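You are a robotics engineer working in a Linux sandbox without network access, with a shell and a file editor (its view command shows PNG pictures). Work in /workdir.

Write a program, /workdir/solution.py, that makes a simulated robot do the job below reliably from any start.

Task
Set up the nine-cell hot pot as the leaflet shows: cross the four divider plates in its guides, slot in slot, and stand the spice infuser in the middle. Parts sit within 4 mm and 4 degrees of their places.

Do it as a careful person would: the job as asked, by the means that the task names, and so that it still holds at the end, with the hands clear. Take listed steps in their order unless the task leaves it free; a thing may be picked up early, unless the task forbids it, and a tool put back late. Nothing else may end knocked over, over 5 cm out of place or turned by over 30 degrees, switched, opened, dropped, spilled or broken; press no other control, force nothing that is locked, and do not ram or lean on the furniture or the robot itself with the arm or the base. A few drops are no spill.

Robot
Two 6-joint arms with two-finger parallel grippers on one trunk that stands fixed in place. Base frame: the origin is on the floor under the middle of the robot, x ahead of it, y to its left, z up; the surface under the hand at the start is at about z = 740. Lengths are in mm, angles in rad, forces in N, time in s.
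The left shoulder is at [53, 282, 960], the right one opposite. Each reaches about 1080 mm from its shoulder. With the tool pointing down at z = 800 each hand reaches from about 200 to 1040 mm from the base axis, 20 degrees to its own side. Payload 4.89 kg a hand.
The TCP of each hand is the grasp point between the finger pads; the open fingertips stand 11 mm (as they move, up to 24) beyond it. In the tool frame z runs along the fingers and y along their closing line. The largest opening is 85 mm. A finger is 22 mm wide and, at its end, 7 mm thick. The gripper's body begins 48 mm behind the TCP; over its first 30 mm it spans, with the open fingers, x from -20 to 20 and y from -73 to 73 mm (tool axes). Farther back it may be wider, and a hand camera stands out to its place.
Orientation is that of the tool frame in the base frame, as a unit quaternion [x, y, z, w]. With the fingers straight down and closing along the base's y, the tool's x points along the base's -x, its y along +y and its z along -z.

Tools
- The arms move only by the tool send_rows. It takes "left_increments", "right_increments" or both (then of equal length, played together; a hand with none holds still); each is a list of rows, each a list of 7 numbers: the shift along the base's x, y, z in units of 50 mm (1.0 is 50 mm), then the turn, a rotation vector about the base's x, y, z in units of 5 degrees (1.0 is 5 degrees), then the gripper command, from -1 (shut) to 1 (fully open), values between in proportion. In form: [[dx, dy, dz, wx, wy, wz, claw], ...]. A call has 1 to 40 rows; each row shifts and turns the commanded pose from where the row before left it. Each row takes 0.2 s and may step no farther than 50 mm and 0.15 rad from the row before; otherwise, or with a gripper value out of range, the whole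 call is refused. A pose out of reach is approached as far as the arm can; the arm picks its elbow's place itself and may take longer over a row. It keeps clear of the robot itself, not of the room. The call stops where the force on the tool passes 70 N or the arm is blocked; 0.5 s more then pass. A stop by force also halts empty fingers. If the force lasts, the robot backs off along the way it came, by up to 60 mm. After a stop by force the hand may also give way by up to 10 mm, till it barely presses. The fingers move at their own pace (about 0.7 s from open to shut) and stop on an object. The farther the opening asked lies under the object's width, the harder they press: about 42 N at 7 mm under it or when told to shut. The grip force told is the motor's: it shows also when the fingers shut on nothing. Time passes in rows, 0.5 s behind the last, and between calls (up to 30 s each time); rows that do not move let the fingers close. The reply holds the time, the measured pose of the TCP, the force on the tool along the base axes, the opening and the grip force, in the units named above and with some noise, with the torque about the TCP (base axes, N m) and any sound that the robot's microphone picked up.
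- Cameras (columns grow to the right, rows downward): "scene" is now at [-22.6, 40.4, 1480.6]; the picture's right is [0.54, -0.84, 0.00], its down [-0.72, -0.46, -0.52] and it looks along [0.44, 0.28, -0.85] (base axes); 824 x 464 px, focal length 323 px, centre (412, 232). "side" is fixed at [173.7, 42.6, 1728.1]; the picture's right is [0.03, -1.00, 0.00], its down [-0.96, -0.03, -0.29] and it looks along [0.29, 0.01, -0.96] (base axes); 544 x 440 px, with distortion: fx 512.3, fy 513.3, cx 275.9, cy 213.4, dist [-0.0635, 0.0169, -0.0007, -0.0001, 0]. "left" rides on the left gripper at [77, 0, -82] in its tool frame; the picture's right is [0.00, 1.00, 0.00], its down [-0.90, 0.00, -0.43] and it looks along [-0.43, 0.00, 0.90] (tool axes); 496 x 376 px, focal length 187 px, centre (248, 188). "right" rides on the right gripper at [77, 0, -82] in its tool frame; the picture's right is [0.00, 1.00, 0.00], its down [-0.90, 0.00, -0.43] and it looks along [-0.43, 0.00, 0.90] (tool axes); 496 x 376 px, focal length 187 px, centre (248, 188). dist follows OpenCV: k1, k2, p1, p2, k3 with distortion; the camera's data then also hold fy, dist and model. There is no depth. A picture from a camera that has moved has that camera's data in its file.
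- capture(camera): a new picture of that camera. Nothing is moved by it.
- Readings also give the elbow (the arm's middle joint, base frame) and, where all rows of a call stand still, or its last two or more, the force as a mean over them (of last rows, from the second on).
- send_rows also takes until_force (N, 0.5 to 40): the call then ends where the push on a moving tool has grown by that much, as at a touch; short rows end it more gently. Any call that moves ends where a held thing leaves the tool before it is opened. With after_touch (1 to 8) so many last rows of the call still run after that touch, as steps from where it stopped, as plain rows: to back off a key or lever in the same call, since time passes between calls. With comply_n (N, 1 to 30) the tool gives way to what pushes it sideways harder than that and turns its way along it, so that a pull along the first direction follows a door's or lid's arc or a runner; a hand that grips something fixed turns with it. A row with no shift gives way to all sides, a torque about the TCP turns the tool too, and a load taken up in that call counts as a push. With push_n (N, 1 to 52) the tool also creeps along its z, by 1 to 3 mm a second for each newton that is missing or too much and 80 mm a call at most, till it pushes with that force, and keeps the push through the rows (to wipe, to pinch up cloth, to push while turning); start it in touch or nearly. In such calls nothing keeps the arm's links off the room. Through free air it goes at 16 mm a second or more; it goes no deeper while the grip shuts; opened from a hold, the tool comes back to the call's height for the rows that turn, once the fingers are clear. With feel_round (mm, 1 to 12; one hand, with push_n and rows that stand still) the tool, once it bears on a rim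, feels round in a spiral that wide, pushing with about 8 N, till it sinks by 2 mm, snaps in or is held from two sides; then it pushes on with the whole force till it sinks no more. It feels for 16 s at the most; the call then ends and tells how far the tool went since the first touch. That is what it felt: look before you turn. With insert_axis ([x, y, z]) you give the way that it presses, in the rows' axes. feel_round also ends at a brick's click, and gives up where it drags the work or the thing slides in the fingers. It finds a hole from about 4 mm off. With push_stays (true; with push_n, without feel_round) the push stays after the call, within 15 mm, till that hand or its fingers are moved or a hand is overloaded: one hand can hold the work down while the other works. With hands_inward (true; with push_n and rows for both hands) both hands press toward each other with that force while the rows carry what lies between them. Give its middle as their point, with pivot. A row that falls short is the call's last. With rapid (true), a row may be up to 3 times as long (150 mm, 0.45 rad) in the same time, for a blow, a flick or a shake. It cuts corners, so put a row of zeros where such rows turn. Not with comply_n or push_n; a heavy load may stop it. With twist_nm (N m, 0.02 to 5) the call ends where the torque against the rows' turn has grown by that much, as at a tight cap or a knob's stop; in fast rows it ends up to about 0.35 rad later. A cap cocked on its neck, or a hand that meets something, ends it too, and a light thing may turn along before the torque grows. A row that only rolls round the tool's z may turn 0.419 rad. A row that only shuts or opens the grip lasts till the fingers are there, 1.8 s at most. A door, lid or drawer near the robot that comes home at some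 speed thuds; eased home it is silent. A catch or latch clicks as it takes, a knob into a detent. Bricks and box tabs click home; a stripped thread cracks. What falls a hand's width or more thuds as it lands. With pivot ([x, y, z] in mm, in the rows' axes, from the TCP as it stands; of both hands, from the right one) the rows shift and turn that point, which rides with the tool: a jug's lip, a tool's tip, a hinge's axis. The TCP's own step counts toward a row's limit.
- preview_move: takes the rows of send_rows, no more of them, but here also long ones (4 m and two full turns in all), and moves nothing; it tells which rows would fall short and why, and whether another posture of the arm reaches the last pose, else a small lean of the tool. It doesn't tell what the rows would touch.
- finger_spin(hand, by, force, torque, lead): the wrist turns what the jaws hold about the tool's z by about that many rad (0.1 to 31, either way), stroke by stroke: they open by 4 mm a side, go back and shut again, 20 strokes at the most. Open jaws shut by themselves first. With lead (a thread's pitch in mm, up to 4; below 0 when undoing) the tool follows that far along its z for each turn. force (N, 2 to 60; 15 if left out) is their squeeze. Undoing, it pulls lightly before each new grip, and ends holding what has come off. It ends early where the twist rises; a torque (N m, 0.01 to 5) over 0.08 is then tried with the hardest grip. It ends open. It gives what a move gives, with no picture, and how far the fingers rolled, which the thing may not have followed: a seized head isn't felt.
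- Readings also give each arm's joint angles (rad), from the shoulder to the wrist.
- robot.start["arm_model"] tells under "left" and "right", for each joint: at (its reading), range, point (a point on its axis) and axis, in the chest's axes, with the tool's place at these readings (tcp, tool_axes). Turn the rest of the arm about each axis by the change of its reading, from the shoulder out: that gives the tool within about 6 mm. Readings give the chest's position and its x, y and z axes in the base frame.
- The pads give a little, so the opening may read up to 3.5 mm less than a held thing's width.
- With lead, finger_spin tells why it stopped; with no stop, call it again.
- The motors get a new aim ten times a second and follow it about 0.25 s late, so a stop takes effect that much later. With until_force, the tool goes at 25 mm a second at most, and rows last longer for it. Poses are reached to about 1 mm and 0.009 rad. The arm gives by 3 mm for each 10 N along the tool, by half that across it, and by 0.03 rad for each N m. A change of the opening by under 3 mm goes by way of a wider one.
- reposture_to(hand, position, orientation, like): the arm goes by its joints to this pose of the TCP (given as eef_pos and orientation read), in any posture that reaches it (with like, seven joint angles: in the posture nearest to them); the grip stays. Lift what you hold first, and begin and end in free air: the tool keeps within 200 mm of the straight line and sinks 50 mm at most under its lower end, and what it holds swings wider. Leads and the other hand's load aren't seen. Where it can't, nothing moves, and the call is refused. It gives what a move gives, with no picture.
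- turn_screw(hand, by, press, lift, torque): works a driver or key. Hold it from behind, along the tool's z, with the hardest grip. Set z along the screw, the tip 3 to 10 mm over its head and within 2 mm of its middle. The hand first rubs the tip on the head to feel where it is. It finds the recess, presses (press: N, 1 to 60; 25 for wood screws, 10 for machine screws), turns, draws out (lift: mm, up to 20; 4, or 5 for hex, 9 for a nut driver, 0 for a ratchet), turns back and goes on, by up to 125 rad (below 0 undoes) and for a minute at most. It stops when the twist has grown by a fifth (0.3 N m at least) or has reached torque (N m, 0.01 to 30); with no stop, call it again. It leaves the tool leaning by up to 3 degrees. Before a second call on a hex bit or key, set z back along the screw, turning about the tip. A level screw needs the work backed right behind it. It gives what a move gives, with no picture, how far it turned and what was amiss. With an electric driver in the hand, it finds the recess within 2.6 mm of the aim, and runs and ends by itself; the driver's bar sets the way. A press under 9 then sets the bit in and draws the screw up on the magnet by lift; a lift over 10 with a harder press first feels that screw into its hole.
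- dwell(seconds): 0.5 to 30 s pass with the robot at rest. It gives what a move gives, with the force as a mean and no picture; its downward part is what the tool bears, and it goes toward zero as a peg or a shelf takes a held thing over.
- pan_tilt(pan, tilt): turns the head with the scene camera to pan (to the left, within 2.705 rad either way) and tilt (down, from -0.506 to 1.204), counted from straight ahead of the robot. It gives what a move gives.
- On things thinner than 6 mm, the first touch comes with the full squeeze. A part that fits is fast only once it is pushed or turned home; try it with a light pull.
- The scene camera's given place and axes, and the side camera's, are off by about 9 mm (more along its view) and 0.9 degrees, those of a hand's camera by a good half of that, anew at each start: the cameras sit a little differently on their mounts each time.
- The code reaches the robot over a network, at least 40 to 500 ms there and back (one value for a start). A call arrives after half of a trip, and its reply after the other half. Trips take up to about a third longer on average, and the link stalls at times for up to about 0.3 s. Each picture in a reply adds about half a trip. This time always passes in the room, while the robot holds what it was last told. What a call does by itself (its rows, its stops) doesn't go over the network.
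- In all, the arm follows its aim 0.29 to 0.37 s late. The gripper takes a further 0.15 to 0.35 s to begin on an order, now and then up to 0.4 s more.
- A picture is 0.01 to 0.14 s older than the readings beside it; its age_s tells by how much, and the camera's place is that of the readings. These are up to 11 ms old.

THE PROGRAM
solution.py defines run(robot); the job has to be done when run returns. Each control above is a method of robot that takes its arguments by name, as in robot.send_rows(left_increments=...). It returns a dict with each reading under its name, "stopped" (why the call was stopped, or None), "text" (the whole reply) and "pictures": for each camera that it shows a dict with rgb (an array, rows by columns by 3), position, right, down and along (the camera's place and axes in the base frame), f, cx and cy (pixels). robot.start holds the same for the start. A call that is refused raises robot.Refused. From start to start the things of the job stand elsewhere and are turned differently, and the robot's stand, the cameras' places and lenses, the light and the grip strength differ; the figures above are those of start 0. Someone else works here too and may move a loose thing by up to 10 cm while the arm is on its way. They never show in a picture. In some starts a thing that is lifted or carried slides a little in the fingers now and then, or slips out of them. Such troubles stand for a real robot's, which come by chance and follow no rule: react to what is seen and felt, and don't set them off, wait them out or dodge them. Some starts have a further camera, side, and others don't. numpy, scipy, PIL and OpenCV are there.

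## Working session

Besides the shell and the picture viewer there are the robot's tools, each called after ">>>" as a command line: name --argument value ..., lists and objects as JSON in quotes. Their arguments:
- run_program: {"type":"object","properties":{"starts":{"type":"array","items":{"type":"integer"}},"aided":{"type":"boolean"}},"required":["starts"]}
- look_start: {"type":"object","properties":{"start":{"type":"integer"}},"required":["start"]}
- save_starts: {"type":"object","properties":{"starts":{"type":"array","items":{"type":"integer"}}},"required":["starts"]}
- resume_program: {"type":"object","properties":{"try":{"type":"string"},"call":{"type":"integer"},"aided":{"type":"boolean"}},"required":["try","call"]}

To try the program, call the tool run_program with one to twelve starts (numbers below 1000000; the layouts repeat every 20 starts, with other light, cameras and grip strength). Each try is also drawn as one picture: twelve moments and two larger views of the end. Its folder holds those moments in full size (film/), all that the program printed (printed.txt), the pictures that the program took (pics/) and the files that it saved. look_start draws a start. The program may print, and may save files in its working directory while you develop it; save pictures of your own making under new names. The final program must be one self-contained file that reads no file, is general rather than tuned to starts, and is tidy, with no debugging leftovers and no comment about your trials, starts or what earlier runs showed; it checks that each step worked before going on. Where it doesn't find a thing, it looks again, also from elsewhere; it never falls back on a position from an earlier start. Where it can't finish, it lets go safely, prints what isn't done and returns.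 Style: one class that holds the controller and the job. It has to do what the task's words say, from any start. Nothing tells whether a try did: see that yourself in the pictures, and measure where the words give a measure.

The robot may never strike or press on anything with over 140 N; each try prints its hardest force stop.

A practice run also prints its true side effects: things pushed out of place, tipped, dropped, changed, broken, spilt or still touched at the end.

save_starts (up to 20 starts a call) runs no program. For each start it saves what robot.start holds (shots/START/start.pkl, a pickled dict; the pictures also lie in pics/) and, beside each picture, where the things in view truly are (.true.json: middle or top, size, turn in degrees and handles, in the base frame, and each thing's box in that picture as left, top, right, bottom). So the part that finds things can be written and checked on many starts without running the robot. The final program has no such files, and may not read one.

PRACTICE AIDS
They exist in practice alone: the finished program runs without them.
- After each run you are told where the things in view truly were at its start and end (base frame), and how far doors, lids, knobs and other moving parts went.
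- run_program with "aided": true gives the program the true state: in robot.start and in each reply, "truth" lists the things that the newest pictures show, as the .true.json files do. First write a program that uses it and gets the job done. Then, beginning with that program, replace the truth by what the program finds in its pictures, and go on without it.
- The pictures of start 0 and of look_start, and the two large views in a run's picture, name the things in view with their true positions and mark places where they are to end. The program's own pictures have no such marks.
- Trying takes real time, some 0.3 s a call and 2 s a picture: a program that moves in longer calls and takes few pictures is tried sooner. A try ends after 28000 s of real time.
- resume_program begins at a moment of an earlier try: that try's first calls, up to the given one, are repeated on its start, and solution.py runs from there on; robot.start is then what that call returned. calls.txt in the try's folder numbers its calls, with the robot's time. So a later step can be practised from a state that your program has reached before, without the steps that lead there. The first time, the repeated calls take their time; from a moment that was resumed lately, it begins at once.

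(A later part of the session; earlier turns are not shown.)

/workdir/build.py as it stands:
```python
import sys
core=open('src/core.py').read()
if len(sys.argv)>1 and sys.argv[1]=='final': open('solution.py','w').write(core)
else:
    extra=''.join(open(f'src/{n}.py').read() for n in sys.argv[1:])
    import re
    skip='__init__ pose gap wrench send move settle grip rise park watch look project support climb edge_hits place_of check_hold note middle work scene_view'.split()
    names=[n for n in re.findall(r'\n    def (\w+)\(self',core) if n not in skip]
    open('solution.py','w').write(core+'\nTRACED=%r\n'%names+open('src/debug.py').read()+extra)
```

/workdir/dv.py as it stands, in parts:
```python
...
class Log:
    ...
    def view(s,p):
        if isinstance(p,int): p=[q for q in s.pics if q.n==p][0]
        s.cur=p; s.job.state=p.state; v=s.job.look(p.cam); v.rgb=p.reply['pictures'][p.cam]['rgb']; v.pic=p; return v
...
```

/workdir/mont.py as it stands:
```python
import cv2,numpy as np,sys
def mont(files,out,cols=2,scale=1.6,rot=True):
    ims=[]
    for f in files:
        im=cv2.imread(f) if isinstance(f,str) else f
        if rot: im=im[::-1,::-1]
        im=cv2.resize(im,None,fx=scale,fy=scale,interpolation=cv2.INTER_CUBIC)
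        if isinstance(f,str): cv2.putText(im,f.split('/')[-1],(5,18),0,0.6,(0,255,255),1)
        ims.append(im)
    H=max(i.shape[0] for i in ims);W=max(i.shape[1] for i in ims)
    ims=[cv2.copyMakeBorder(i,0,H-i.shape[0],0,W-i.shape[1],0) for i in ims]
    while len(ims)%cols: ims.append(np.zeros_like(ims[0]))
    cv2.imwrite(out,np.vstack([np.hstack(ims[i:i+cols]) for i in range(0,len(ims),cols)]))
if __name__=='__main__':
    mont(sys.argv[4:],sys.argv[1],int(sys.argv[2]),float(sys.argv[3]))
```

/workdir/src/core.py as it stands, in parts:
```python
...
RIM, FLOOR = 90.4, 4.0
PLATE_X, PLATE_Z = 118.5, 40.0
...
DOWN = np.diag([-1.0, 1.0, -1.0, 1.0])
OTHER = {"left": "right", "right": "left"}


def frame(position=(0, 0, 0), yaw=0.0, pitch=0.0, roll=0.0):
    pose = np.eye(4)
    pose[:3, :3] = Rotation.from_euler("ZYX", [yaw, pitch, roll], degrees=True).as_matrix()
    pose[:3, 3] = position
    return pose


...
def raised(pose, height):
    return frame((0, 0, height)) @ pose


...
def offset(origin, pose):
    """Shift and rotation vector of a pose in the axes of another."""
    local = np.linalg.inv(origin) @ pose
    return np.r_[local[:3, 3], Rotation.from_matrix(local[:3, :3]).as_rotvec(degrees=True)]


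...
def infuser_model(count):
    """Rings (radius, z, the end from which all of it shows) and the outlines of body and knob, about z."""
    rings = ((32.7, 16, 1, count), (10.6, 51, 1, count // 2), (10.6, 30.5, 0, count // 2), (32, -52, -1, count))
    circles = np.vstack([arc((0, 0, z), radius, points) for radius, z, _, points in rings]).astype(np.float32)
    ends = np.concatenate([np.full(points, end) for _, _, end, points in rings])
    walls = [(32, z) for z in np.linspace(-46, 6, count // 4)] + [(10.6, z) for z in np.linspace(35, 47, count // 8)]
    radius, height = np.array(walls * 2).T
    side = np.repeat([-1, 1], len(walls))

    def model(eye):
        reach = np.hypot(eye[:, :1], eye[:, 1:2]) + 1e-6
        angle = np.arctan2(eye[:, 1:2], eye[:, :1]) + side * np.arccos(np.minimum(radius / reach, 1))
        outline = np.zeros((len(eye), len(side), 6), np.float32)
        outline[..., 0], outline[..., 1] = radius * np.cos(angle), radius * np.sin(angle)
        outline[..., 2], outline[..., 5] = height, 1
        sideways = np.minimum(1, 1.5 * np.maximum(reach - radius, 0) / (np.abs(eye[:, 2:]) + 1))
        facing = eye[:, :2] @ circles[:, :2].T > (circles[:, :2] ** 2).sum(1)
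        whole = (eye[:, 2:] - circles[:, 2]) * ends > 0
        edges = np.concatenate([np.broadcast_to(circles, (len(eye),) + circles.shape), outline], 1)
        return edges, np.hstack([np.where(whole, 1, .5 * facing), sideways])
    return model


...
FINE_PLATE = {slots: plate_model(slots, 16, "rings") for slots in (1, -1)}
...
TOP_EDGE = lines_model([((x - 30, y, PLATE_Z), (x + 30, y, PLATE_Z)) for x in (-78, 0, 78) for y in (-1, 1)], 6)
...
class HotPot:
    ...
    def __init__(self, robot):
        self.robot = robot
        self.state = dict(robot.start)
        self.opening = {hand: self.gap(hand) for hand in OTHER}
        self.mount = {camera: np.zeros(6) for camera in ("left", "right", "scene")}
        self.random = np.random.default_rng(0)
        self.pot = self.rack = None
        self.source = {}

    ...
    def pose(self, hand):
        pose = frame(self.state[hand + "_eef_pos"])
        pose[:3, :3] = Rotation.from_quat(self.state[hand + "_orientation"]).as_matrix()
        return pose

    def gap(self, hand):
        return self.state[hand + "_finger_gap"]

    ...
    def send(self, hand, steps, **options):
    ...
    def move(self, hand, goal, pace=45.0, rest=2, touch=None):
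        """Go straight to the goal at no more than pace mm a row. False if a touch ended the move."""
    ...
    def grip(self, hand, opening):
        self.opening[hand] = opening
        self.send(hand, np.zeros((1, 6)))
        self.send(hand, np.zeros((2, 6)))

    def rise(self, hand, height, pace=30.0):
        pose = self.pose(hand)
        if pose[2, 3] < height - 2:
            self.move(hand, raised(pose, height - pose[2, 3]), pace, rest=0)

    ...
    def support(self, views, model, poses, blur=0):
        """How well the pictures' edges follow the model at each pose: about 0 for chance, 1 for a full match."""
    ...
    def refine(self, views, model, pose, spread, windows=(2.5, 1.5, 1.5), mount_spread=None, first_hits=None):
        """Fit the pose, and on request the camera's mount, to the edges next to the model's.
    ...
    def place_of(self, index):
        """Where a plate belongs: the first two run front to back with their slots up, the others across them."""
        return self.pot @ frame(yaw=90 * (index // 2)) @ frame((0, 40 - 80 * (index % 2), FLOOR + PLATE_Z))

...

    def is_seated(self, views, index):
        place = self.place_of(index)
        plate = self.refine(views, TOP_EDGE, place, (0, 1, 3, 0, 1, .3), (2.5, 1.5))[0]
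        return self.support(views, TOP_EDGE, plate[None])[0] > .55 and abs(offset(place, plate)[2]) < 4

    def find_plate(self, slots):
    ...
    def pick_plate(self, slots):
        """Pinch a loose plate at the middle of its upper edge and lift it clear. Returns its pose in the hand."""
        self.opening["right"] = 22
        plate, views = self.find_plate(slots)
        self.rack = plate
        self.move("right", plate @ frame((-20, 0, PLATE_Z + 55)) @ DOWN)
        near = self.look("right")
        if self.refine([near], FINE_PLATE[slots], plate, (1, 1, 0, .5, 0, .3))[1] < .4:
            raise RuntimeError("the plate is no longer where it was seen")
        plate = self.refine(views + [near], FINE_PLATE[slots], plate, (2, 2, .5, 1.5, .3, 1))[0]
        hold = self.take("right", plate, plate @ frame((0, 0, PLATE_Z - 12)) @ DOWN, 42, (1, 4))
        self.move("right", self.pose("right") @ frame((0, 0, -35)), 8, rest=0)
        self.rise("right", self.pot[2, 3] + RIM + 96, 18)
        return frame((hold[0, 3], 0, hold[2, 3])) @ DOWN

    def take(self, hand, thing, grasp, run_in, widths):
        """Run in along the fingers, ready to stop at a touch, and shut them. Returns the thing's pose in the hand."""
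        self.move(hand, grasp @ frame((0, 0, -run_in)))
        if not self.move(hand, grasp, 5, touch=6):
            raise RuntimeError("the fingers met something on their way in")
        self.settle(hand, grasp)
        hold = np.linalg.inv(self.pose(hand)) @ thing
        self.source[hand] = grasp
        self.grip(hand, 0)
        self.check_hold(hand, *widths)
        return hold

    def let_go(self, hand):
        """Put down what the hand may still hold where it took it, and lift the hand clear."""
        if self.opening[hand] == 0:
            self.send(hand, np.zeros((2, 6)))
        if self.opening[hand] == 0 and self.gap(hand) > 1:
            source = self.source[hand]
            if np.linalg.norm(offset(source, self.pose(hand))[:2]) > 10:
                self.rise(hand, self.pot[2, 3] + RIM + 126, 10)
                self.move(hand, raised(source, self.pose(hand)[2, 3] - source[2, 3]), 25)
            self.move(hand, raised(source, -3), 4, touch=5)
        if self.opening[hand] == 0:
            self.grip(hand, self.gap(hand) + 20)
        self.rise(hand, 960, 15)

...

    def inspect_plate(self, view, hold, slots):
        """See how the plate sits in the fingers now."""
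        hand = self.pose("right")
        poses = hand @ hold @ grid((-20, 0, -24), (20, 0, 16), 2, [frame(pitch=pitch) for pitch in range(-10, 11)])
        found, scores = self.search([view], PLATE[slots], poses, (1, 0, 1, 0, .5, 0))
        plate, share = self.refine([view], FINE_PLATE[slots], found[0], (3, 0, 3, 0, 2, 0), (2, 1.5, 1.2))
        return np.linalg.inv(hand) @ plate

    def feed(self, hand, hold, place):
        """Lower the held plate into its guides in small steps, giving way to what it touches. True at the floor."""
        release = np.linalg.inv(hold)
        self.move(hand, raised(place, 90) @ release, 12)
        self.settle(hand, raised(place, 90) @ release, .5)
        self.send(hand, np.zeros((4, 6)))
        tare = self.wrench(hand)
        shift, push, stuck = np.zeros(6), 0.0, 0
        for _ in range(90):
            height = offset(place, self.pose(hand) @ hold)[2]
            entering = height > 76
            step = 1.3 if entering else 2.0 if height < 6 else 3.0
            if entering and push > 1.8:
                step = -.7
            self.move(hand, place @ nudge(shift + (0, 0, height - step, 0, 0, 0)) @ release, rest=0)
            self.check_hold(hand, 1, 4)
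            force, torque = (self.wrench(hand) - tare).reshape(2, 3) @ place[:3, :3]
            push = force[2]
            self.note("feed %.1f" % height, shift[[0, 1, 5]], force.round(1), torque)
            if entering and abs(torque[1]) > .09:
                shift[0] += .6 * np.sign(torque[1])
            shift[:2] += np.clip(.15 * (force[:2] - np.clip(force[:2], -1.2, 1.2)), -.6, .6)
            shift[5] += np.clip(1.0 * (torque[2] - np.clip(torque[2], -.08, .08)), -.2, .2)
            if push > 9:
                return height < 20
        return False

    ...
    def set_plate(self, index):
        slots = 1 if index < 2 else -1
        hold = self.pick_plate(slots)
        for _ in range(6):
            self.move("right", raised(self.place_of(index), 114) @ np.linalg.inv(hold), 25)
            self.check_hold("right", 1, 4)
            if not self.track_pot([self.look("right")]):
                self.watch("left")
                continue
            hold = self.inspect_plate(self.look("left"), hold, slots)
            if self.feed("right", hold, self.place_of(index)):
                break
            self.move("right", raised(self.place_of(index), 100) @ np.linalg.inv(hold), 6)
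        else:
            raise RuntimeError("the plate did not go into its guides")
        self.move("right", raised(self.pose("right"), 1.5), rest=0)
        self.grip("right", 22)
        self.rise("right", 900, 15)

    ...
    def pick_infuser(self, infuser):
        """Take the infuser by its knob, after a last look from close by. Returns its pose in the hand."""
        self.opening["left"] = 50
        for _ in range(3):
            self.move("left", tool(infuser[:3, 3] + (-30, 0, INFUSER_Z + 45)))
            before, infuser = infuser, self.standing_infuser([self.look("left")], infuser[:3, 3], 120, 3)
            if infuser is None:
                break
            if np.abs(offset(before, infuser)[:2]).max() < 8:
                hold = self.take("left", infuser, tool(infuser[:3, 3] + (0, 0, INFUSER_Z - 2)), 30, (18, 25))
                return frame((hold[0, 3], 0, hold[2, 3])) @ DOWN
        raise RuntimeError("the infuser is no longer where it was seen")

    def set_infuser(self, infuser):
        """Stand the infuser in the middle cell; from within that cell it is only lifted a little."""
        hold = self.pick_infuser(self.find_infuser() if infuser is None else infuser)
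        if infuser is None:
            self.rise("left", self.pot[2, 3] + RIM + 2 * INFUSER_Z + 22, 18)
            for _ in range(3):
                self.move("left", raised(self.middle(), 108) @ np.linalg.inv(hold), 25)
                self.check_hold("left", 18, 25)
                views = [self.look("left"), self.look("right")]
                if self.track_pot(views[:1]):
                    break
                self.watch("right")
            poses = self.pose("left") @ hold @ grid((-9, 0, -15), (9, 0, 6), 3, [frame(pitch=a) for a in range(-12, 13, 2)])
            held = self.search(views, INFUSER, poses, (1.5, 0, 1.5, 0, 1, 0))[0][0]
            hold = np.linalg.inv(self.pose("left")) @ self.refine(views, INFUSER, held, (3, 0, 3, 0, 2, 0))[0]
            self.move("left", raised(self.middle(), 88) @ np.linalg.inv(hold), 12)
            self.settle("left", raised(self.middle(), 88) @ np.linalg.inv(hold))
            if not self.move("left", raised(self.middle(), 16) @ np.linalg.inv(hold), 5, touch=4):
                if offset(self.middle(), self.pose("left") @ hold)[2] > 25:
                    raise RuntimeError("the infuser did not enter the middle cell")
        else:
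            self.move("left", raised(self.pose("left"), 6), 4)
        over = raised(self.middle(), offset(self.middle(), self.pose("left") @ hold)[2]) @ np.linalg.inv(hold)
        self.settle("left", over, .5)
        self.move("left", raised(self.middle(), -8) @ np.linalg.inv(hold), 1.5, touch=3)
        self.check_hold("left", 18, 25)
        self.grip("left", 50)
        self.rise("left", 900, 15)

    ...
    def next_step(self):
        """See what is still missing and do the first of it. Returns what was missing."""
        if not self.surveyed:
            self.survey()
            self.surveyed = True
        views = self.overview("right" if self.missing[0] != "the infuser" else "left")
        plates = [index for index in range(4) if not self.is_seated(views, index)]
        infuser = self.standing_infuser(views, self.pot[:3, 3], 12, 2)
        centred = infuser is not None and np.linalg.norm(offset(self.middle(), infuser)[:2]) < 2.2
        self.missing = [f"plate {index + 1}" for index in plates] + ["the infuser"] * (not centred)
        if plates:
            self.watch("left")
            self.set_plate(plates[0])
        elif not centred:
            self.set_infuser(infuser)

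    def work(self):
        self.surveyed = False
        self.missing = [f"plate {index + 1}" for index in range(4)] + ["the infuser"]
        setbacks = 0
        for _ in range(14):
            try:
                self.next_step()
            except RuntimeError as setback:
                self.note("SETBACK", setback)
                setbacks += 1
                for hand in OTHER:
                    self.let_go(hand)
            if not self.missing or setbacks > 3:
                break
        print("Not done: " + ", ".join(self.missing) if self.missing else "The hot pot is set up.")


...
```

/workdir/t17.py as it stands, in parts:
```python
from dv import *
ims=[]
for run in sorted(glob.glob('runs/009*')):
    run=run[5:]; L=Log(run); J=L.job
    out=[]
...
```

```bash
cd /workdir && python - <<'E'
s=open('src/core.py').read()
s=s.replace("rings = ((32.7, 16, 1, count), (10.6, 51, 1, count // 2), (10.6, 30.5, 0, count // 2), (32, -52, -1, count))","rings = ((32.1, 18.4, 1, count), (10.7, 50, 1, count // 2), (10.5, 31.8, 0, count // 2), (32.2, -47, -1, count))")
s=s.replace("walls = [(32, z) for z in np.linspace(-46, 6, count // 4)] + [(10.6, z) for z in np.linspace(35, 47, count // 8)]","walls = [(32.5, z) for z in np.linspace(-42, 10, count // 4)] + [(10.8, z) for z in np.linspace(36, 47, count // 8)]")
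open('src/core.py','w').write(s)
E
python t17.py; cat > t19.py <<'E'
from dv import *
for run in sorted(glob.glob('runs/009*')):
    run=run[5:]; L=Log(run); J=L.job; out=[]
    for p in L.pics:
        if p.tag.endswith('pick_plate'):
            v=L.view(p); hand=J.pose('right'); plate=hand@np.linalg.inv(frame((-20, 0, PLATE_Z + 55)) @ DOWN)
            f=lambda q:J.support([v],TOP_EDGE,J.refine([v],TOP_EDGE,q,(0,1,1,0,.5,.3),(2.5,1.5))[0][None])[0]
            out.append('%.2f/%.2f'%(f(plate),max(f(plate@frame((0,d,0))) for d in(-18,-12,-6,6,12,18))))
    print(run,*out)
E
python t19.py
```

```text
009_start1 pot err [0.8 0.3] [('find', 792, [1.0, 0.6]), ('pick', 792, [1.0, 0.9]), ('over', 796, [1.2, 1.2])]
009_start10 pot err [-1.  -0.4] [('find', 792, [0.7, -0.8]), ('pick', 792, [0.8, -0.6]), ('over', 796, [0.5, -1.3])]
009_start12 pot err [-0.7  1.1] [('find', 792, [0.5, 1.1]), ('pick', 792, [0.9, 1.4])]
009_start16 pot err [-0.2  0.2] [('find', 792, [-0.3, 1.4]), ('pick', 792, [-0.2, 0.9])]
009_start17 pot err [-0.3 -0.7] []
009_start18 pot err [ 0.8 -0.2] [('find', 792, [0.6, -0.5]), ('pick', 792, [0.8, -0.5]), ('over', 796, [1.0, -0.2])]
009_start19 pot err [-0.3  1.1] [('over', 796, [-0.1, 1.3])]
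009_start20 pot err [ 2.  -0.2] [('find', 792, [1.1, 0.5]), ('pick', 792, [1.3, -0.2]), ('over', 796, [0.8, -0.3]), ('pick', 796, [1.5, -0.3]), ('over', 796, [0.9, 0.2])]
009_start21 pot err [ 0.7 -1.4] [('over', 796, [0.5, -0.4])]
009_start22 pot err [0.9 0.3] [('find', 792, [1.2, 0.9]), ('pick', 792, [1.1, 0.9]), ('over', 796, [0.1, 0.9])]
009_start5 pot err [-0.3  0.8] [('find', 792, [-0.6, 0.5]), ('pick', 792, [-0.5, -0.0]), ('pick', 792, [-0.1, 0.3]), ('over', 796, [-0.5, 1.0])]
009_start9 pot err [-0.1  1.5] [('find', 792, [0.6, 1.1]), ('pick', 792, [0.4, 1.4])]
009_start1 0.95/0.31 0.81/0.70 0.99/0.12 0.77/0.20 0.86/0.19 0.96/0.05 0.98/0.36
009_start10 0.71/0.32 1.02/0.09 1.04/0.08 0.77/0.33
009_start12 0.99/0.41 0.83/0.34 0.80/0.63 1.03/0.56
009_start16 1.00/0.31 0.78/0.58 0.75/0.61 0.98/0.30
009_start17 0.97/0.42 0.78/0.49 1.03/0.11 0.74/0.12 1.04/0.34
009_start18 0.97/0.37 1.07/0.16 1.07/0.16 0.65/0.32
009_start19 1.04/0.34 1.02/0.07 0.96/0.07 0.82/0.25
009_start20 1.00/0.32 1.01/0.16 1.03/0.06 1.03/0.39
009_start21 1.05/0.35 0.76/0.64 1.05/0.05 0.83/0.50 0.66/0.05 0.83/0.31 1.05/0.29
009_start22 0.62/0.38 0.67/0.35 0.64/0.63 1.01/0.30
009_start5 1.04/0.27 1.00/0.09 1.05/0.11 1.05/0.29
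009_start9 0.88/0.38 0.90/0.40 0.95/0.22 0.97/0.46
```

```bash
cd /workdir && python - <<'E'
s=open('src/core.py').read()
s=s.replace("""        if self.refine([near], FINE_PLATE[slots], plate, (1, 1, 0, .5, 0, .3))[1] < .4:
            raise RuntimeError("the plate is no longer where it was seen")
        plate = self.refine(views + [near], FINE_PLATE[slots], plate, (2, 2, .5, 1.5, .3, 1))[0]
""","""        if not self.edge_is_at([near], plate, (0, 1, 1, 0, .5, .3)):
            raise RuntimeError("the plate is no longer where it was seen")
        plate = self.refine(views + [near], FINE_PLATE[slots], plate, (2, 2, .5, 1.5, .3, 1))[0]
""")
s=s.replace("""    def is_seated(self, views, index):
        place = self.place_of(index)
        plate = self.refine(views, TOP_EDGE, place, (0, 1, 3, 0, 1, .3), (2.5, 1.5))[0]
        return self.support(views, TOP_EDGE, plate[None])[0] > .55 and abs(offset(place, plate)[2]) < 4
""","""    def edge_is_at(self, views, place, spread=(0, 1, 3, 0, 1, .3)):
        \"\"\"Whether the pictures show the upper edge of a plate at this place.\"\"\"
        plate = self.refine(views, TOP_EDGE, place, spread, (2.5, 1.5))[0]
        return self.support(views, TOP_EDGE, plate[None])[0] > .5 and abs(offset(place, plate)[2]) < 4
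""")
s=s.replace("if not self.is_seated(views, index)]","if not self.edge_is_at(views, self.place_of(index))]")
open('src/core.py','w').write(s)
E
cat > solution.py <<'E'
import numpy as np
OPEN=17.5
def run(robot):
    def show(r):
        t=r.get('truth') or []; t=t['things'] if isinstance(t,dict) else t
        print(r['t'],r['left_eef_pos'],r['left_finger_gap'],r['left_finger_force'],(r['stopped'] or '')[:50],[(a['centre'],a['tilt']) for a in t if a['name']=='spice infuser'])
    c=OPEN/42.5-1
    show(robot.send_rows(left_increments=[[0,0,0,0,0,0,c]]))
    show(robot.send_rows(left_increments=[[0,0,0,0,0,0,c]]*2))
    show(robot.send_rows(left_increments=[[0,0,d/50,0,0,0,c] for d in [4,10]+[14]*6+[10,4]]))
    for i in range(2): show(robot.send_rows(left_increments=[[0,0,0,0,0,0,c]]*2))
E
```

```text
(no output)
```

>>> resume_program --try "009_start12" --call 309 --aided true

```text
start 12: the program ran to its end; ended at 442 s after 5 calls; force stops 0; side effects: none; picture: runs/010_start12/film.png
truly, at the start (base frame, mm): square pot middle [445.0, 174.0, 785.0], turned -90.0 degrees; divider plate middle [381.0, -25.0, 792.0], turned -4.0 degrees; divider plate middle [378.0, -61.0, 792.0], turned -4.0 degrees; divider plate middle [376.0, -97.0, 792.0], turned -4.0 degrees; divider plate middle [374.0, -133.0, 792.0], turned -4.0 degrees; spice infuser middle [334.0, 384.0, 792.0], turned -80.0 degrees; leaflet middle [710.0, 164.0, 873.0], turned -92.0 degrees; plate holder middle [377.0, -78.0, 758.0], turned -94.0 degrees; test key middle [442.0, -490.0, 811.0], slid to -0.0 (shut 0.0, open 3.0)
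truly, at the end (base frame, mm): square pot middle [445.0, 174.0, 785.0], turned -90.0 degrees; divider plate middle [444.0, 214.0, 784.0], turned 0.0 degrees; divider plate middle [444.0, 134.0, 784.0], turned 0.0 degrees; divider plate middle [404.0, 173.0, 784.0], turned 90.0 degrees; divider plate middle [485.0, 174.0, 784.0], turned 90.0 degrees; spice infuser middle [332.0, 375.0, 792.0], turned -80.0 degrees; plate holder middle [377.0, -80.0, 758.0], turned -93.0 degrees; leaflet middle [710.0, 164.0, 873.0], turned -92.0 degrees
truly, parts that move: test key slides from 0 (shut) to 3 (open) mm: -0 at the start, -0 to -0 on the way, -0 at the end
435.8 [336.7, 385.1, 842.5] 21.6 11.5  [([334.0, 385.0, 792.0], 0)]
437.0 [336.7, 385.1, 842.5] 21.6 10.9  [([334.0, 385.0, 792.0], 0)]
439.4 [336.3, 384.6, 932.3] 17.6 0.1 stopped in row 10 (left hand): the held thing left [([332.0, 375.0, 792.0], 0)]
440.5 [336.5, 384.6, 932.4] 18.2 0.1  [([332.0, 375.0, 792.0], 0)]
441.7 [336.5, 384.6, 932.4] 18.2 0.1  [([332.0, 375.0, 792.0], 0)]
```

```bash
cd /workdir && sed -i 's/\[4,10\]+\[14\]\*6+\[10,4\]/[5,12]+[18]*5+[10,4]/; s/^OPEN=.*/OPEN=17.0/' solution.py
```

```text
(no output)
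```

>>> resume_program --try "009_start12" --call 309 --aided true

```text
start 12: the program ran to its end; ended at 442 s after 5 calls; force stops 0; side effects: hp basket is still touched; picture: runs/011_start12/film.png
truly, at the start (base frame, mm): square pot middle [445.0, 174.0, 785.0], turned -90.0 degrees; divider plate middle [381.0, -25.0, 792.0], turned -4.0 degrees; divider plate middle [378.0, -61.0, 792.0], turned -4.0 degrees; divider plate middle [376.0, -97.0, 792.0], turned -4.0 degrees; divider plate middle [374.0, -133.0, 792.0], turned -4.0 degrees; spice infuser middle [334.0, 384.0, 792.0], turned -80.0 degrees; leaflet middle [710.0, 164.0, 873.0], turned -92.0 degrees; plate holder middle [377.0, -78.0, 758.0], turned -94.0 degrees; test key middle [442.0, -490.0, 811.0], slid to -0.0 (shut 0.0, open 3.0)
truly, at the end (base frame, mm): square pot middle [445.0, 174.0, 785.0], turned -90.0 degrees; divider plate middle [444.0, 214.0, 784.0], turned 0.0 degrees; divider plate middle [444.0, 134.0, 784.0], turned 0.0 degrees; divider plate middle [404.0, 173.0, 784.0], turned 90.0 degrees; divider plate middle [485.0, 174.0, 784.0], turned 90.0 degrees; spice infuser middle [335.0, 385.0, 913.0], turned -80.0 degrees; plate holder middle [377.0, -80.0, 758.0], turned -93.0 degrees; leaflet middle [710.0, 164.0, 873.0], turned -92.0 degrees
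truly, parts that move: test key slides from 0 (shut) to 3 (open) mm: -0 at the start, -0 to -0 on the way, -0 at the end
435.8 [336.7, 385.1, 842.5] 21.6 13.6  [([334.0, 385.0, 792.0], 0)]
437.0 [336.7, 385.1, 842.5] 21.6 13.0  [([334.0, 385.0, 792.0], 0)]
439.5 [336.8, 384.8, 963.1] 21.6 13.2  [([335.0, 385.0, 913.0], 0)]
440.6 [336.8, 384.8, 963.2] 21.6 13.5  [([335.0, 385.0, 913.0], 0)]
441.8 [336.8, 384.8, 963.2] 21.6 13.0  [([335.0, 385.0, 913.0], 0)]
```

```bash
cd /workdir && python - <<'E'
s=open('src/core.py').read()
def rep(a,b,n=1):
    global s
    assert s.count(a)>=1,a
    s=s.replace(a,b)
rep("PLATE_Z - 12)) @ DOWN, 42, (1, 4))","PLATE_Z - 12)) @ DOWN, 42, PLATE_GRIP)")
rep("def take(self, hand, thing, grasp, run_in, widths):","def take(self, hand, thing, grasp, run_in, grip):")
rep("""        self.source[hand] = grasp
        self.grip(hand, 0)
        self.check_hold(hand, *widths)
""","""        self.held[hand] = SimpleNamespace(source=grasp, grip=grip)
        self.grip(hand, grip.opening)
        self.check_hold(hand)
""")
a=s.index("    def let_go("); b=s.index("    def inspect_plate(")
s=s[:a]+'''    def holds(self, hand):
        return hand in self.held and self.held[hand].grip.least < self.gap(hand) < self.held[hand].grip.most

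    def check_hold(self, hand):
        if not self.holds(hand):
            raise RuntimeError(f"the {hand} hand does not hold the part")

    def release(self, hand):
        self.grip(hand, self.held.pop(hand).grip.open)

    def let_go(self, hand):
        """Put down what the hand may still hold where it took it, and lift the hand clear."""
        self.send(hand, np.zeros((2, 6)))
        if self.holds(hand):
            source = self.held[hand].source
            if np.linalg.norm(offset(source, self.pose(hand))[:2]) > 10:
                self.rise(hand, self.pot[2, 3] + RIM + 126, 10)
                self.move(hand, raised(source, self.pose(hand)[2, 3] - source[2, 3]), 25)
            self.move(hand, raised(source, -3), 4, touch=5)
        if hand in self.held:
            self.release(hand)
        self.rise(hand, 960, 15)

'''+s[b:]
rep("self.source = {}","self.held = {}")
rep('self.check_hold(hand, 1, 4)','self.check_hold(hand)')
rep('self.check_hold("right", 1, 4)','self.check_hold("right")')
rep('self.check_hold("left", 18, 25)','self.check_hold("left")')
rep('30, (18, 25))','30, KNOB_GRIP)')
rep('self.grip("right", 22)','self.release("right")')
rep('self.grip("left", 50)','self.release("left")')
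rep('OTHER = {"left": "right", "right": "left"}\n','''OTHER = {"left": "right", "right": "left"}
PLATE_GRIP = SimpleNamespace(open=22, opening=0, least=1, most=4)
KNOB_GRIP = SimpleNamespace(open=50, opening=17.2, least=19.5, most=25)
''')
rep("setbacks > 3","setbacks > 4")
open('src/core.py','w').write(s)
s=open('build.py').read()
s=s.replace("check_hold note","check_hold holds release note"); open('build.py','w').write(s)
E
python build.py && python -c "import solution"
```

```text
(no output)
```

>>> run_program --starts '[23,24,25,26,27,28,29,30,31,32,33,34]' --aided true

```text
start 23: the program ran to its end; ended at 465 s after 327 calls; force stops 0; side effects: none; picture: runs/012_start23/film.png
truly, at the start (base frame, mm): square pot middle [377.0, 257.0, 785.0], turned -92.0 degrees; divider plate middle [348.0, 46.0, 792.0], turned 4.0 degrees; divider plate middle [350.0, 10.0, 792.0], turned 4.0 degrees; divider plate middle [353.0, -26.0, 792.0], turned 4.0 degrees; divider plate middle [355.0, -62.0, 792.0], turned 4.0 degrees; spice infuser middle [468.0, 483.0, 792.0], turned 155.0 degrees; leaflet middle [678.0, 192.0, 873.0], turned -76.0 degrees; plate holder middle [351.0, -7.0, 758.0], turned -86.0 degrees; test key middle [442.0, -390.0, 811.0], slid to -0.0 (shut 0.0, open 3.0)
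truly, at the end (base frame, mm): 
truly, parts that move: test key slides from 0 (shut) to 3 (open) mm: -0 at the start, -0 to -0 on the way, -0 at the end
The hot pot is set up.

start 24: the program ran to its end; ended at 477 s after 328 calls; force stops 0; side effects: none; picture: runs/012_start24/film.png
truly, at the start (base frame, mm): square pot middle [440.0, 121.0, 785.0], turned -89.0 degrees; divider plate middle [464.0, -110.0, 792.0], turned -19.0 degrees; divider plate middle [452.0, -144.0, 792.0], turned -19.0 degrees; divider plate middle [441.0, -178.0, 792.0], turned -19.0 degrees; divider plate middle [429.0, -212.0, 792.0], turned -19.0 degrees; spice infuser middle [473.0, 321.0, 792.0], turned 145.0 degrees; plate holder middle [447.0, -160.0, 758.0], turned -109.0 degrees; leaflet middle [788.0, 94.0, 873.0], turned -82.0 degrees; test key middle [492.0, -540.0, 811.0], slid to -0.0 (shut 0.0, open 3.0)
truly, at the end (base frame, mm): square pot middle [440.0, 121.0, 785.0], turned -89.0 degrees; divider plate middle [439.0, 161.0, 784.0], turned 1.0 degrees; divider plate middle [441.0, 81.0, 784.0], turned 1.0 degrees; divider plate middle [400.0, 120.0, 784.0], turned 91.0 degrees; divider plate middle [480.0, 122.0, 784.0], turned 91.0 degrees; spice infuser middle [440.0, 122.0, 796.0], turned 144.0 degrees; plate holder middle [446.0, -162.0, 758.0], turned -107.0 degrees; leaflet middle [788.0, 94.0, 873.0], turned -82.0 degrees
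truly, parts that move: test key slides from 0 (shut) to 3 (open) mm: -0 at the start, -0 to -0 on the way, -0 at the end
The hot pot is set up.

start 25: the program ran to its end; ended at 465 s after 349 calls; force stops 0; side effects: none; picture: runs/012_start25/film.png
truly, at the start (base frame, mm): square pot middle [419.0, 59.0, 785.0], turned -87.0 degrees; divider plate middle [484.0, -149.0, 792.0], turned 12.0 degrees; divider plate middle [491.0, -185.0, 792.0], turned 12.0 degrees; divider plate middle [499.0, -220.0, 792.0], turned 12.0 degrees; divider plate middle [506.0, -255.0, 792.0], turned 12.0 degrees; spice infuser middle [346.0, 297.0, 792.0], turned 72.0 degrees; leaflet middle [796.0, 55.0, 873.0], turned -97.0 degrees; test key middle [492.0, -590.0, 811.0], slid to -0.0 (shut 0.0, open 3.0); leaflet middle [835.0, -620.0, 873.0], turned -90.0 degrees; plate holder middle [495.0, -201.0, 758.0], turned -78.0 degrees; blue lane button middle [521.0, -744.0, 764.0], turned -90.0 degrees
truly, at the end (base frame, mm): square pot middle [419.0, 59.0, 785.0], turned -87.0 degrees; divider plate middle [418.0, 99.0, 784.0], turned 3.0 degrees; divider plate middle [422.0, 19.0, 784.0], turned 3.0 degrees; divider plate middle [379.0, 56.0, 784.0], turned 93.0 degrees; divider plate middle [459.0, 61.0, 784.0], turned 93.0 degrees; spice infuser middle [419.0, 61.0, 796.0], turned 64.0 degrees; plate holder middle [495.0, -201.0, 758.0], turned -78.0 degrees; leaflet middle [796.0, 55.0, 873.0], turned -97.0 degrees
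truly, parts that move: test key slides from 0 (shut) to 3 (open) mm: -0 at the start, -0 to -0 on the way, -0 at the end
The hot pot is set up.

start 26: the program ran to its end; ended at 583 s after 336 calls; force stops 0; side effects: none; picture: runs/012_start26/film.png
truly, at the start (base frame, mm): square pot middle [495.0, 179.0, 785.0], turned -86.0 degrees; divider plate middle [544.0, -57.0, 792.0], turned -30.0 degrees; divider plate middle [526.0, -88.0, 792.0], turned -30.0 degrees; divider plate middle [508.0, -119.0, 792.0], turned -30.0 degrees; divider plate middle [489.0, -150.0, 792.0], turned -30.0 degrees; spice infuser middle [494.0, 382.0, 792.0], turned 160.0 degrees; leaflet middle [781.0, 114.0, 873.0], turned -88.0 degrees; plate holder middle [517.0, -102.0, 758.0], turned -120.0 degrees; test key middle [492.0, -490.0, 811.0], slid to -0.0 (shut 0.0, open 3.0)
truly, at the end (base frame, mm): square pot middle [495.0, 179.0, 785.0], turned -86.0 degrees; divider plate middle [492.0, 218.0, 784.0], turned 4.0 degrees; divider plate middle [498.0, 138.0, 784.0], turned 4.0 degrees; divider plate middle [455.0, 175.0, 784.0], turned 94.0 degrees; divider plate middle [535.0, 180.0, 784.0], turned 94.0 degrees; spice infuser middle [494.0, 179.0, 796.0], turned 159.0 degrees; plate holder middle [516.0, -105.0, 758.0], turned -120.0 degrees; leaflet middle [781.0, 114.0, 873.0], turned -88.0 degrees
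truly, parts that move: test key slides from 0 (shut) to 3 (open) mm: -0 at the start, -0 to -0 on the way, -0 at the end
The hot pot is set up.

start 27: the program ran to its end; ended at 495 s after 347 calls; force stops 0; side effects: none; picture: runs/012_start27/film.png
truly, at the start (base frame, mm): square pot middle [417.0, 111.0, 785.0], turned -87.0 degrees; divider plate middle [418.0, -113.0, 792.0], turned -13.0 degrees; divider plate middle [411.0, -148.0, 792.0], turned -13.0 degrees; divider plate middle [403.0, -184.0, 792.0], turned -13.0 degrees; divider plate middle [395.0, -219.0, 792.0], turned -13.0 degrees; spice infuser middle [324.0, 312.0, 792.0], turned 109.0 degrees; leaflet middle [714.0, 51.0, 873.0], turned -83.0 degrees; leaflet middle [785.0, -570.0, 873.0], turned -90.0 degrees; test key middle [442.0, -540.0, 811.0], slid to -0.0 (shut 0.0, open 3.0); plate holder middle [407.0, -165.0, 758.0], turned -103.0 degrees
truly, at the end (base frame, mm): square pot middle [417.0, 111.0, 785.0], turned -87.0 degrees; divider plate middle [415.0, 151.0, 784.0], turned 3.0 degrees; divider plate middle [420.0, 71.0, 784.0], turned 3.0 degrees; divider plate middle [377.0, 108.0, 784.0], turned 93.0 degrees; divider plate middle [457.0, 113.0, 784.0], turned 93.0 degrees; spice infuser middle [416.0, 111.0, 796.0], turned 107.0 degrees; leaflet middle [714.0, 51.0, 873.0], turned -83.0 degrees; plate holder middle [407.0, -166.0, 758.0], turned -103.0 degrees
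truly, parts that move: test key slides from 0 (shut) to 3 (open) mm: -0 at the start, -0 to -0 on the way, -0 at the end
SETBACK call 342 no plate found
The hot pot is set up.

start 28: the program ran to its end; ended at 465 s after 344 calls; force stops 0; side effects: none; picture: runs/012_start28/film.png
truly, at the start (base frame, mm): square pot middle [436.0, 158.0, 785.0], turned -89.0 degrees; divider plate middle [345.0, -50.0, 792.0], turned -6.0 degrees; divider plate middle [341.0, -86.0, 792.0], turned -6.0 degrees; divider plate middle [337.0, -122.0, 792.0], turned -6.0 degrees; divider plate middle [333.0, -158.0, 792.0], turned -6.0 degrees; spice infuser middle [480.0, 364.0, 792.0], turned -65.0 degrees; leaflet middle [773.0, 63.0, 873.0], turned -91.0 degrees; test key middle [442.0, -490.0, 811.0], slid to -0.0 (shut 0.0, open 3.0); plate holder middle [339.0, -103.0, 758.0], turned -96.0 degrees; leaflet middle [785.0, -520.0, 873.0], turned -90.0 degrees
truly, at the end (base frame, mm): 
truly, parts that move: test key slides from 0 (shut) to 3 (open) mm: -0 at the start, -0 to -0 on the way, -0 at the end
The hot pot is set up.

start 29: the program ran to its end; ended at 553 s after 353 calls; force stops 0; side effects: none; picture: runs/012_start29/film.png
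truly, at the start (base frame, mm): square pot middle [416.0, 170.0, 785.0], turned -90.0 degrees; divider plate middle [391.0, -69.0, 792.0], turned 3.0 degrees; divider plate middle [393.0, -105.0, 792.0], turned 3.0 degrees; divider plate middle [395.0, -141.0, 792.0], turned 3.0 degrees; divider plate middle [397.0, -177.0, 792.0], turned 3.0 degrees; spice infuser middle [517.0, 367.0, 792.0], turned 126.0 degrees; leaflet middle [733.0, 199.0, 873.0], turned -82.0 degrees; plate holder middle [394.0, -121.0, 758.0], turned -87.0 degrees; test key middle [442.0, -490.0, 811.0], slid to -0.0 (shut 0.0, open 3.0)
truly, at the end (base frame, mm): square pot middle [416.0, 170.0, 785.0], turned -90.0 degrees; divider plate middle [416.0, 209.0, 784.0], turned 0.0 degrees; divider plate middle [416.0, 129.0, 784.0], turned 0.0 degrees; divider plate middle [376.0, 169.0, 784.0], turned 90.0 degrees; divider plate middle [456.0, 169.0, 784.0], turned 90.0 degrees; spice infuser middle [415.0, 170.0, 796.0], turned 128.0 degrees; plate holder middle [394.0, -125.0, 758.0], turned -87.0 degrees; leaflet middle [733.0, 199.0, 873.0], turned -82.0 degrees
truly, parts that move: test key slides from 0 (shut) to 3 (open) mm: -0 at the start, -0 to -0 on the way, -0 at the end
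SETBACK call 313 the left arm stopped: stopped in row 10 (left hand): the held thing le
The hot pot is set up.

start 30: the program ran to its end; ended at 552 s after 324 calls; force stops 0; side effects: none; picture: runs/012_start30/film.png
truly, at the start (base frame, mm): square pot middle [402.0, 160.0, 785.0], turned -86.0 degrees; divider plate middle [391.0, -45.0, 792.0], turned -9.0 degrees; divider plate middle [386.0, -80.0, 792.0], turned -9.0 degrees; divider plate middle [380.0, -116.0, 792.0], turned -9.0 degrees; divider plate middle [375.0, -151.0, 792.0], turned -9.0 degrees; spice infuser middle [346.0, 383.0, 792.0], turned -77.0 degrees; leaflet middle [744.0, 192.0, 873.0], turned -94.0 degrees; plate holder middle [383.0, -97.0, 758.0], turned -99.0 degrees; test key middle [442.0, -490.0, 811.0], slid to -0.0 (shut 0.0, open 3.0); leaflet middle [785.0, -520.0, 873.0], turned -90.0 degrees
truly, at the end (base frame, mm): square pot middle [402.0, 160.0, 785.0], turned -86.0 degrees; divider plate middle [400.0, 200.0, 784.0], turned 4.0 degrees; divider plate middle [405.0, 120.0, 784.0], turned 4.0 degrees; divider plate middle [363.0, 157.0, 784.0], turned 94.0 degrees; divider plate middle [442.0, 162.0, 784.0], turned 93.0 degrees; spice infuser middle [402.0, 161.0, 796.0], turned -81.0 degrees; plate holder middle [383.0, -98.0, 758.0], turned -99.0 degrees; leaflet middle [744.0, 192.0, 873.0], turned -94.0 degrees
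truly, parts that move: test key slides from 0 (shut) to 3 (open) mm: -0 at the start, -0 to -0 on the way, -0 at the end
The hot pot is set up.

start 31: the program ran to its end; ended at 657 s after 347 calls; force stops 0; side effects: none; picture: runs/012_start31/film.png
truly, at the start (base frame, mm): square pot middle [403.0, 174.0, 785.0], turned 91.0 degrees; divider plate middle [524.0, -100.0, 792.0], turned -19.0 degrees; divider plate middle [512.0, -134.0, 792.0], turned -19.0 degrees; divider plate middle [501.0, -168.0, 792.0], turned -19.0 degrees; divider plate middle [489.0, -203.0, 792.0], turned -19.0 degrees; spice infuser middle [377.0, 367.0, 792.0], turned 80.0 degrees; leaflet middle [778.0, 153.0, 873.0], turned -89.0 degrees; plate holder middle [507.0, -150.0, 758.0], turned -109.0 degrees; test key middle [492.0, -540.0, 811.0], slid to -0.0 (shut 0.0, open 3.0); leaflet middle [835.0, -570.0, 873.0], turned -90.0 degrees
truly, at the end (base frame, mm): square pot middle [403.0, 173.0, 785.0], turned 91.0 degrees; divider plate middle [403.0, 213.0, 784.0], turned 1.0 degrees; divider plate middle [404.0, 133.0, 784.0], turned 1.0 degrees; divider plate middle [363.0, 172.0, 784.0], turned 91.0 degrees; divider plate middle [444.0, 174.0, 784.0], turned 91.0 degrees; spice infuser middle [403.0, 174.0, 796.0], turned 80.0 degrees; plate holder middle [506.0, -151.0, 758.0], turned -109.0 degrees; leaflet middle [778.0, 153.0, 873.0], turned -89.0 degrees
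truly, parts that move: test key slides from 0 (shut) to 3 (open) mm: -0 at the start, -0 to -0 on the way, -0 at the end
The hot pot is set up.

start 32: the program ran to its end; ended at 484 s after 339 calls; force stops 0; side effects: none; picture: runs/012_start32/film.png
truly, at the start (base frame, mm): square pot middle [445.0, 174.0, 785.0], turned -90.0 degrees; divider plate middle [381.0, -25.0, 792.0], turned -4.0 degrees; divider plate middle [378.0, -61.0, 792.0], turned -4.0 degrees; divider plate middle [376.0, -97.0, 792.0], turned -4.0 degrees; divider plate middle [374.0, -133.0, 792.0], turned -4.0 degrees; spice infuser middle [334.0, 384.0, 792.0], turned -80.0 degrees; leaflet middle [710.0, 164.0, 873.0], turned -92.0 degrees; plate holder middle [377.0, -78.0, 758.0], turned -94.0 degrees; test key middle [442.0, -490.0, 811.0], slid to -0.0 (shut 0.0, open 3.0)
truly, at the end (base frame, mm): 
truly, parts that move: test key slides from 0 (shut) to 3 (open) mm: -0 at the start, -0 to -0 on the way, -0 at the end
The hot pot is set up.

start 33: the program ran to its end; ended at 488 s after 337 calls; force stops 0; side effects: none; picture: runs/012_start33/film.png
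truly, at the start (base frame, mm): square pot middle [438.0, 258.0, 785.0], turned -90.0 degrees; divider plate middle [476.0, 51.0, 792.0], turned -4.0 degrees; divider plate middle [473.0, 15.0, 792.0], turned -4.0 degrees; divider plate middle [470.0, -21.0, 792.0], turned -4.0 degrees; divider plate middle [467.0, -57.0, 792.0], turned -4.0 degrees; spice infuser middle [380.0, 476.0, 792.0], turned 166.0 degrees; plate holder middle [472.0, -2.0, 758.0], turned -94.0 degrees; test key middle [492.0, -390.0, 811.0], slid to -0.0 (shut 0.0, open 3.0); leaflet middle [731.0, 124.0, 873.0], turned -83.0 degrees
truly, at the end (base frame, mm): square pot middle [438.0, 258.0, 785.0], turned -90.0 degrees; divider plate middle [438.0, 298.0, 784.0], turned 0.0 degrees; divider plate middle [438.0, 218.0, 784.0], turned 0.0 degrees; divider plate middle [398.0, 258.0, 784.0], turned 90.0 degrees; divider plate middle [478.0, 258.0, 784.0], turned 90.0 degrees; spice infuser middle [437.0, 258.0, 796.0], turned 166.0 degrees; plate holder middle [472.0, -3.0, 758.0], turned -94.0 degrees; leaflet middle [731.0, 124.0, 873.0], turned -83.0 degrees
truly, parts that move: test key slides from 0 (shut) to 3 (open) mm: -0 at the start, -0 to -0 on the way, -0 at the end
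The hot pot is set up.

start 34: the program ran to its end; ended at 537 s after 339 calls; force stops 0; side effects: none; picture: runs/012_start34/film.png
truly, at the start (base frame, mm): square pot middle [382.0, 243.0, 785.0], turned -95.0 degrees; divider plate middle [347.0, 0.0, 792.0], turned -16.0 degrees; divider plate middle [337.0, -35.0, 792.0], turned -16.0 degrees; divider plate middle [327.0, -69.0, 792.0], turned -16.0 degrees; divider plate middle [318.0, -104.0, 792.0], turned -16.0 degrees; spice infuser middle [476.0, 446.0, 792.0], turned 97.0 degrees; leaflet middle [679.0, 159.0, 873.0], turned -95.0 degrees; plate holder middle [333.0, -51.0, 758.0], turned -106.0 degrees; test key middle [442.0, -440.0, 811.0], slid to -0.0 (shut 0.0, open 3.0)
truly, at the end (base frame, mm): square pot middle [382.0, 243.0, 785.0], turned -95.0 degrees; divider plate middle [386.0, 282.0, 784.0], turned -5.0 degrees; divider plate middle [379.0, 202.0, 784.0], turned -5.0 degrees; divider plate middle [343.0, 245.0, 784.0], turned 85.0 degrees; divider plate middle [422.0, 238.0, 784.0], turned 84.0 degrees; spice infuser middle [381.0, 244.0, 796.0], turned 98.0 degrees; plate holder middle [332.0, -53.0, 758.0], turned -106.0 degrees; leaflet middle [679.0, 159.0, 873.0], turned -95.0 degrees
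truly, parts that move: test key slides from 0 (shut) to 3 (open) mm: -0 at the start, -0 to -0 on the way, -0 at the end
The hot pot is set up.
```

```bash
cd /workdir && grep -E "^ *33[0-9] " runs/012_start27/notes.txt | grep -E "edge_is_at|standing" | cut -c1-150 | head -14; cat > t20.py <<'E'
from dv import *
import sys
for run in sys.argv[1:]:
    L=Log(run)
    print(run,''.join('-' if not (c['reply'].get('truth')) else str(min(9,len(c['reply']['truth']))) for c in L.calls)[-110:])
E
python t20.py 012_start23 012_start28 012_start32 012_start24
```

```text
336 465.2 edge_is_at>refine (P[414.3 150.2 788.    3.    0.2   0. ] 0.59)
336 465.2 next_step>edge_is_at False
336 465.2 edge_is_at>refine (P[418.4  71.2 784.1   3.   -0.9  -0. ] 0.48)
336 465.2 next_step>edge_is_at True
336 465.2 edge_is_at>refine (P[376.8 108.8 783.9  92.9  -0.    0. ] 0.45)
336 465.2 next_step>edge_is_at True
336 465.2 edge_is_at>refine (P[456.4 112.9 783.8  92.9   0.    0. ] 0.44)
336 465.2 next_step>edge_is_at True
336 465.2 standing_infuser>search (P[416.5 110.3 793.7   0.    0.    0. ] [0.62 0.62 0.62 0.62])
336 465.2 standing_infuser>refine (P[415.9 110.6 795.7   0.    0.    0. ] 0.50)
336 465.2 next_step>standing_infuser P[415.9 110.6 795.7   0.    0.    0. ]
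012_start23 8888888888888998899999999999888888888888888888888888888888888888888888888-88888888899988888888888888888-------
012_start28 88888899889999999999888888888888888888888888888888888888888888888888----------------------------------8-------
012_start32 88888889988999999999888888888888888888888888888888888888888888888888----------------------------------8-------
012_start24 88888888888888899889999999988888888888888888888888888888888888888888888888888888878888888888888888888888888888
```

```bash
cd /workdir && python - <<'E'
from dv import *
L=Log('012_start27')
ps=[q for q in L.pics if 'find_plate' in q.tag]
ims=[p.reply['pictures']['right']['rgb'][20:260,90:400,::-1].copy() for p in (ps[0],ps[1],ps[7],ps[9])]
mont(ims,'tmp/a.png',2,2.4)
E
grep -h -E "left the tool" runs/00[4-9]*/notes.txt runs/012*/notes.txt 2>/dev/null| grep STOP | cut -c1-120
```

```text
316 426.6 STOP ['set_infuser', 'rise', 'move'] stopped in row 9 (left hand): the held thing left the tool; the commanded
192 384.6 STOP ['pick_plate', 'rise', 'move'] stopped in row 7 (right hand): the held thing left the tool; the commanded
312 438.6 STOP ['set_infuser', 'rise', 'move'] stopped in row 10 (left hand): the held thing left the tool; the commande
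313 481.5 STOP ['set_infuser', 'rise', 'move'] stopped in row 10 (left hand): the held thing left the tool; the commande
```

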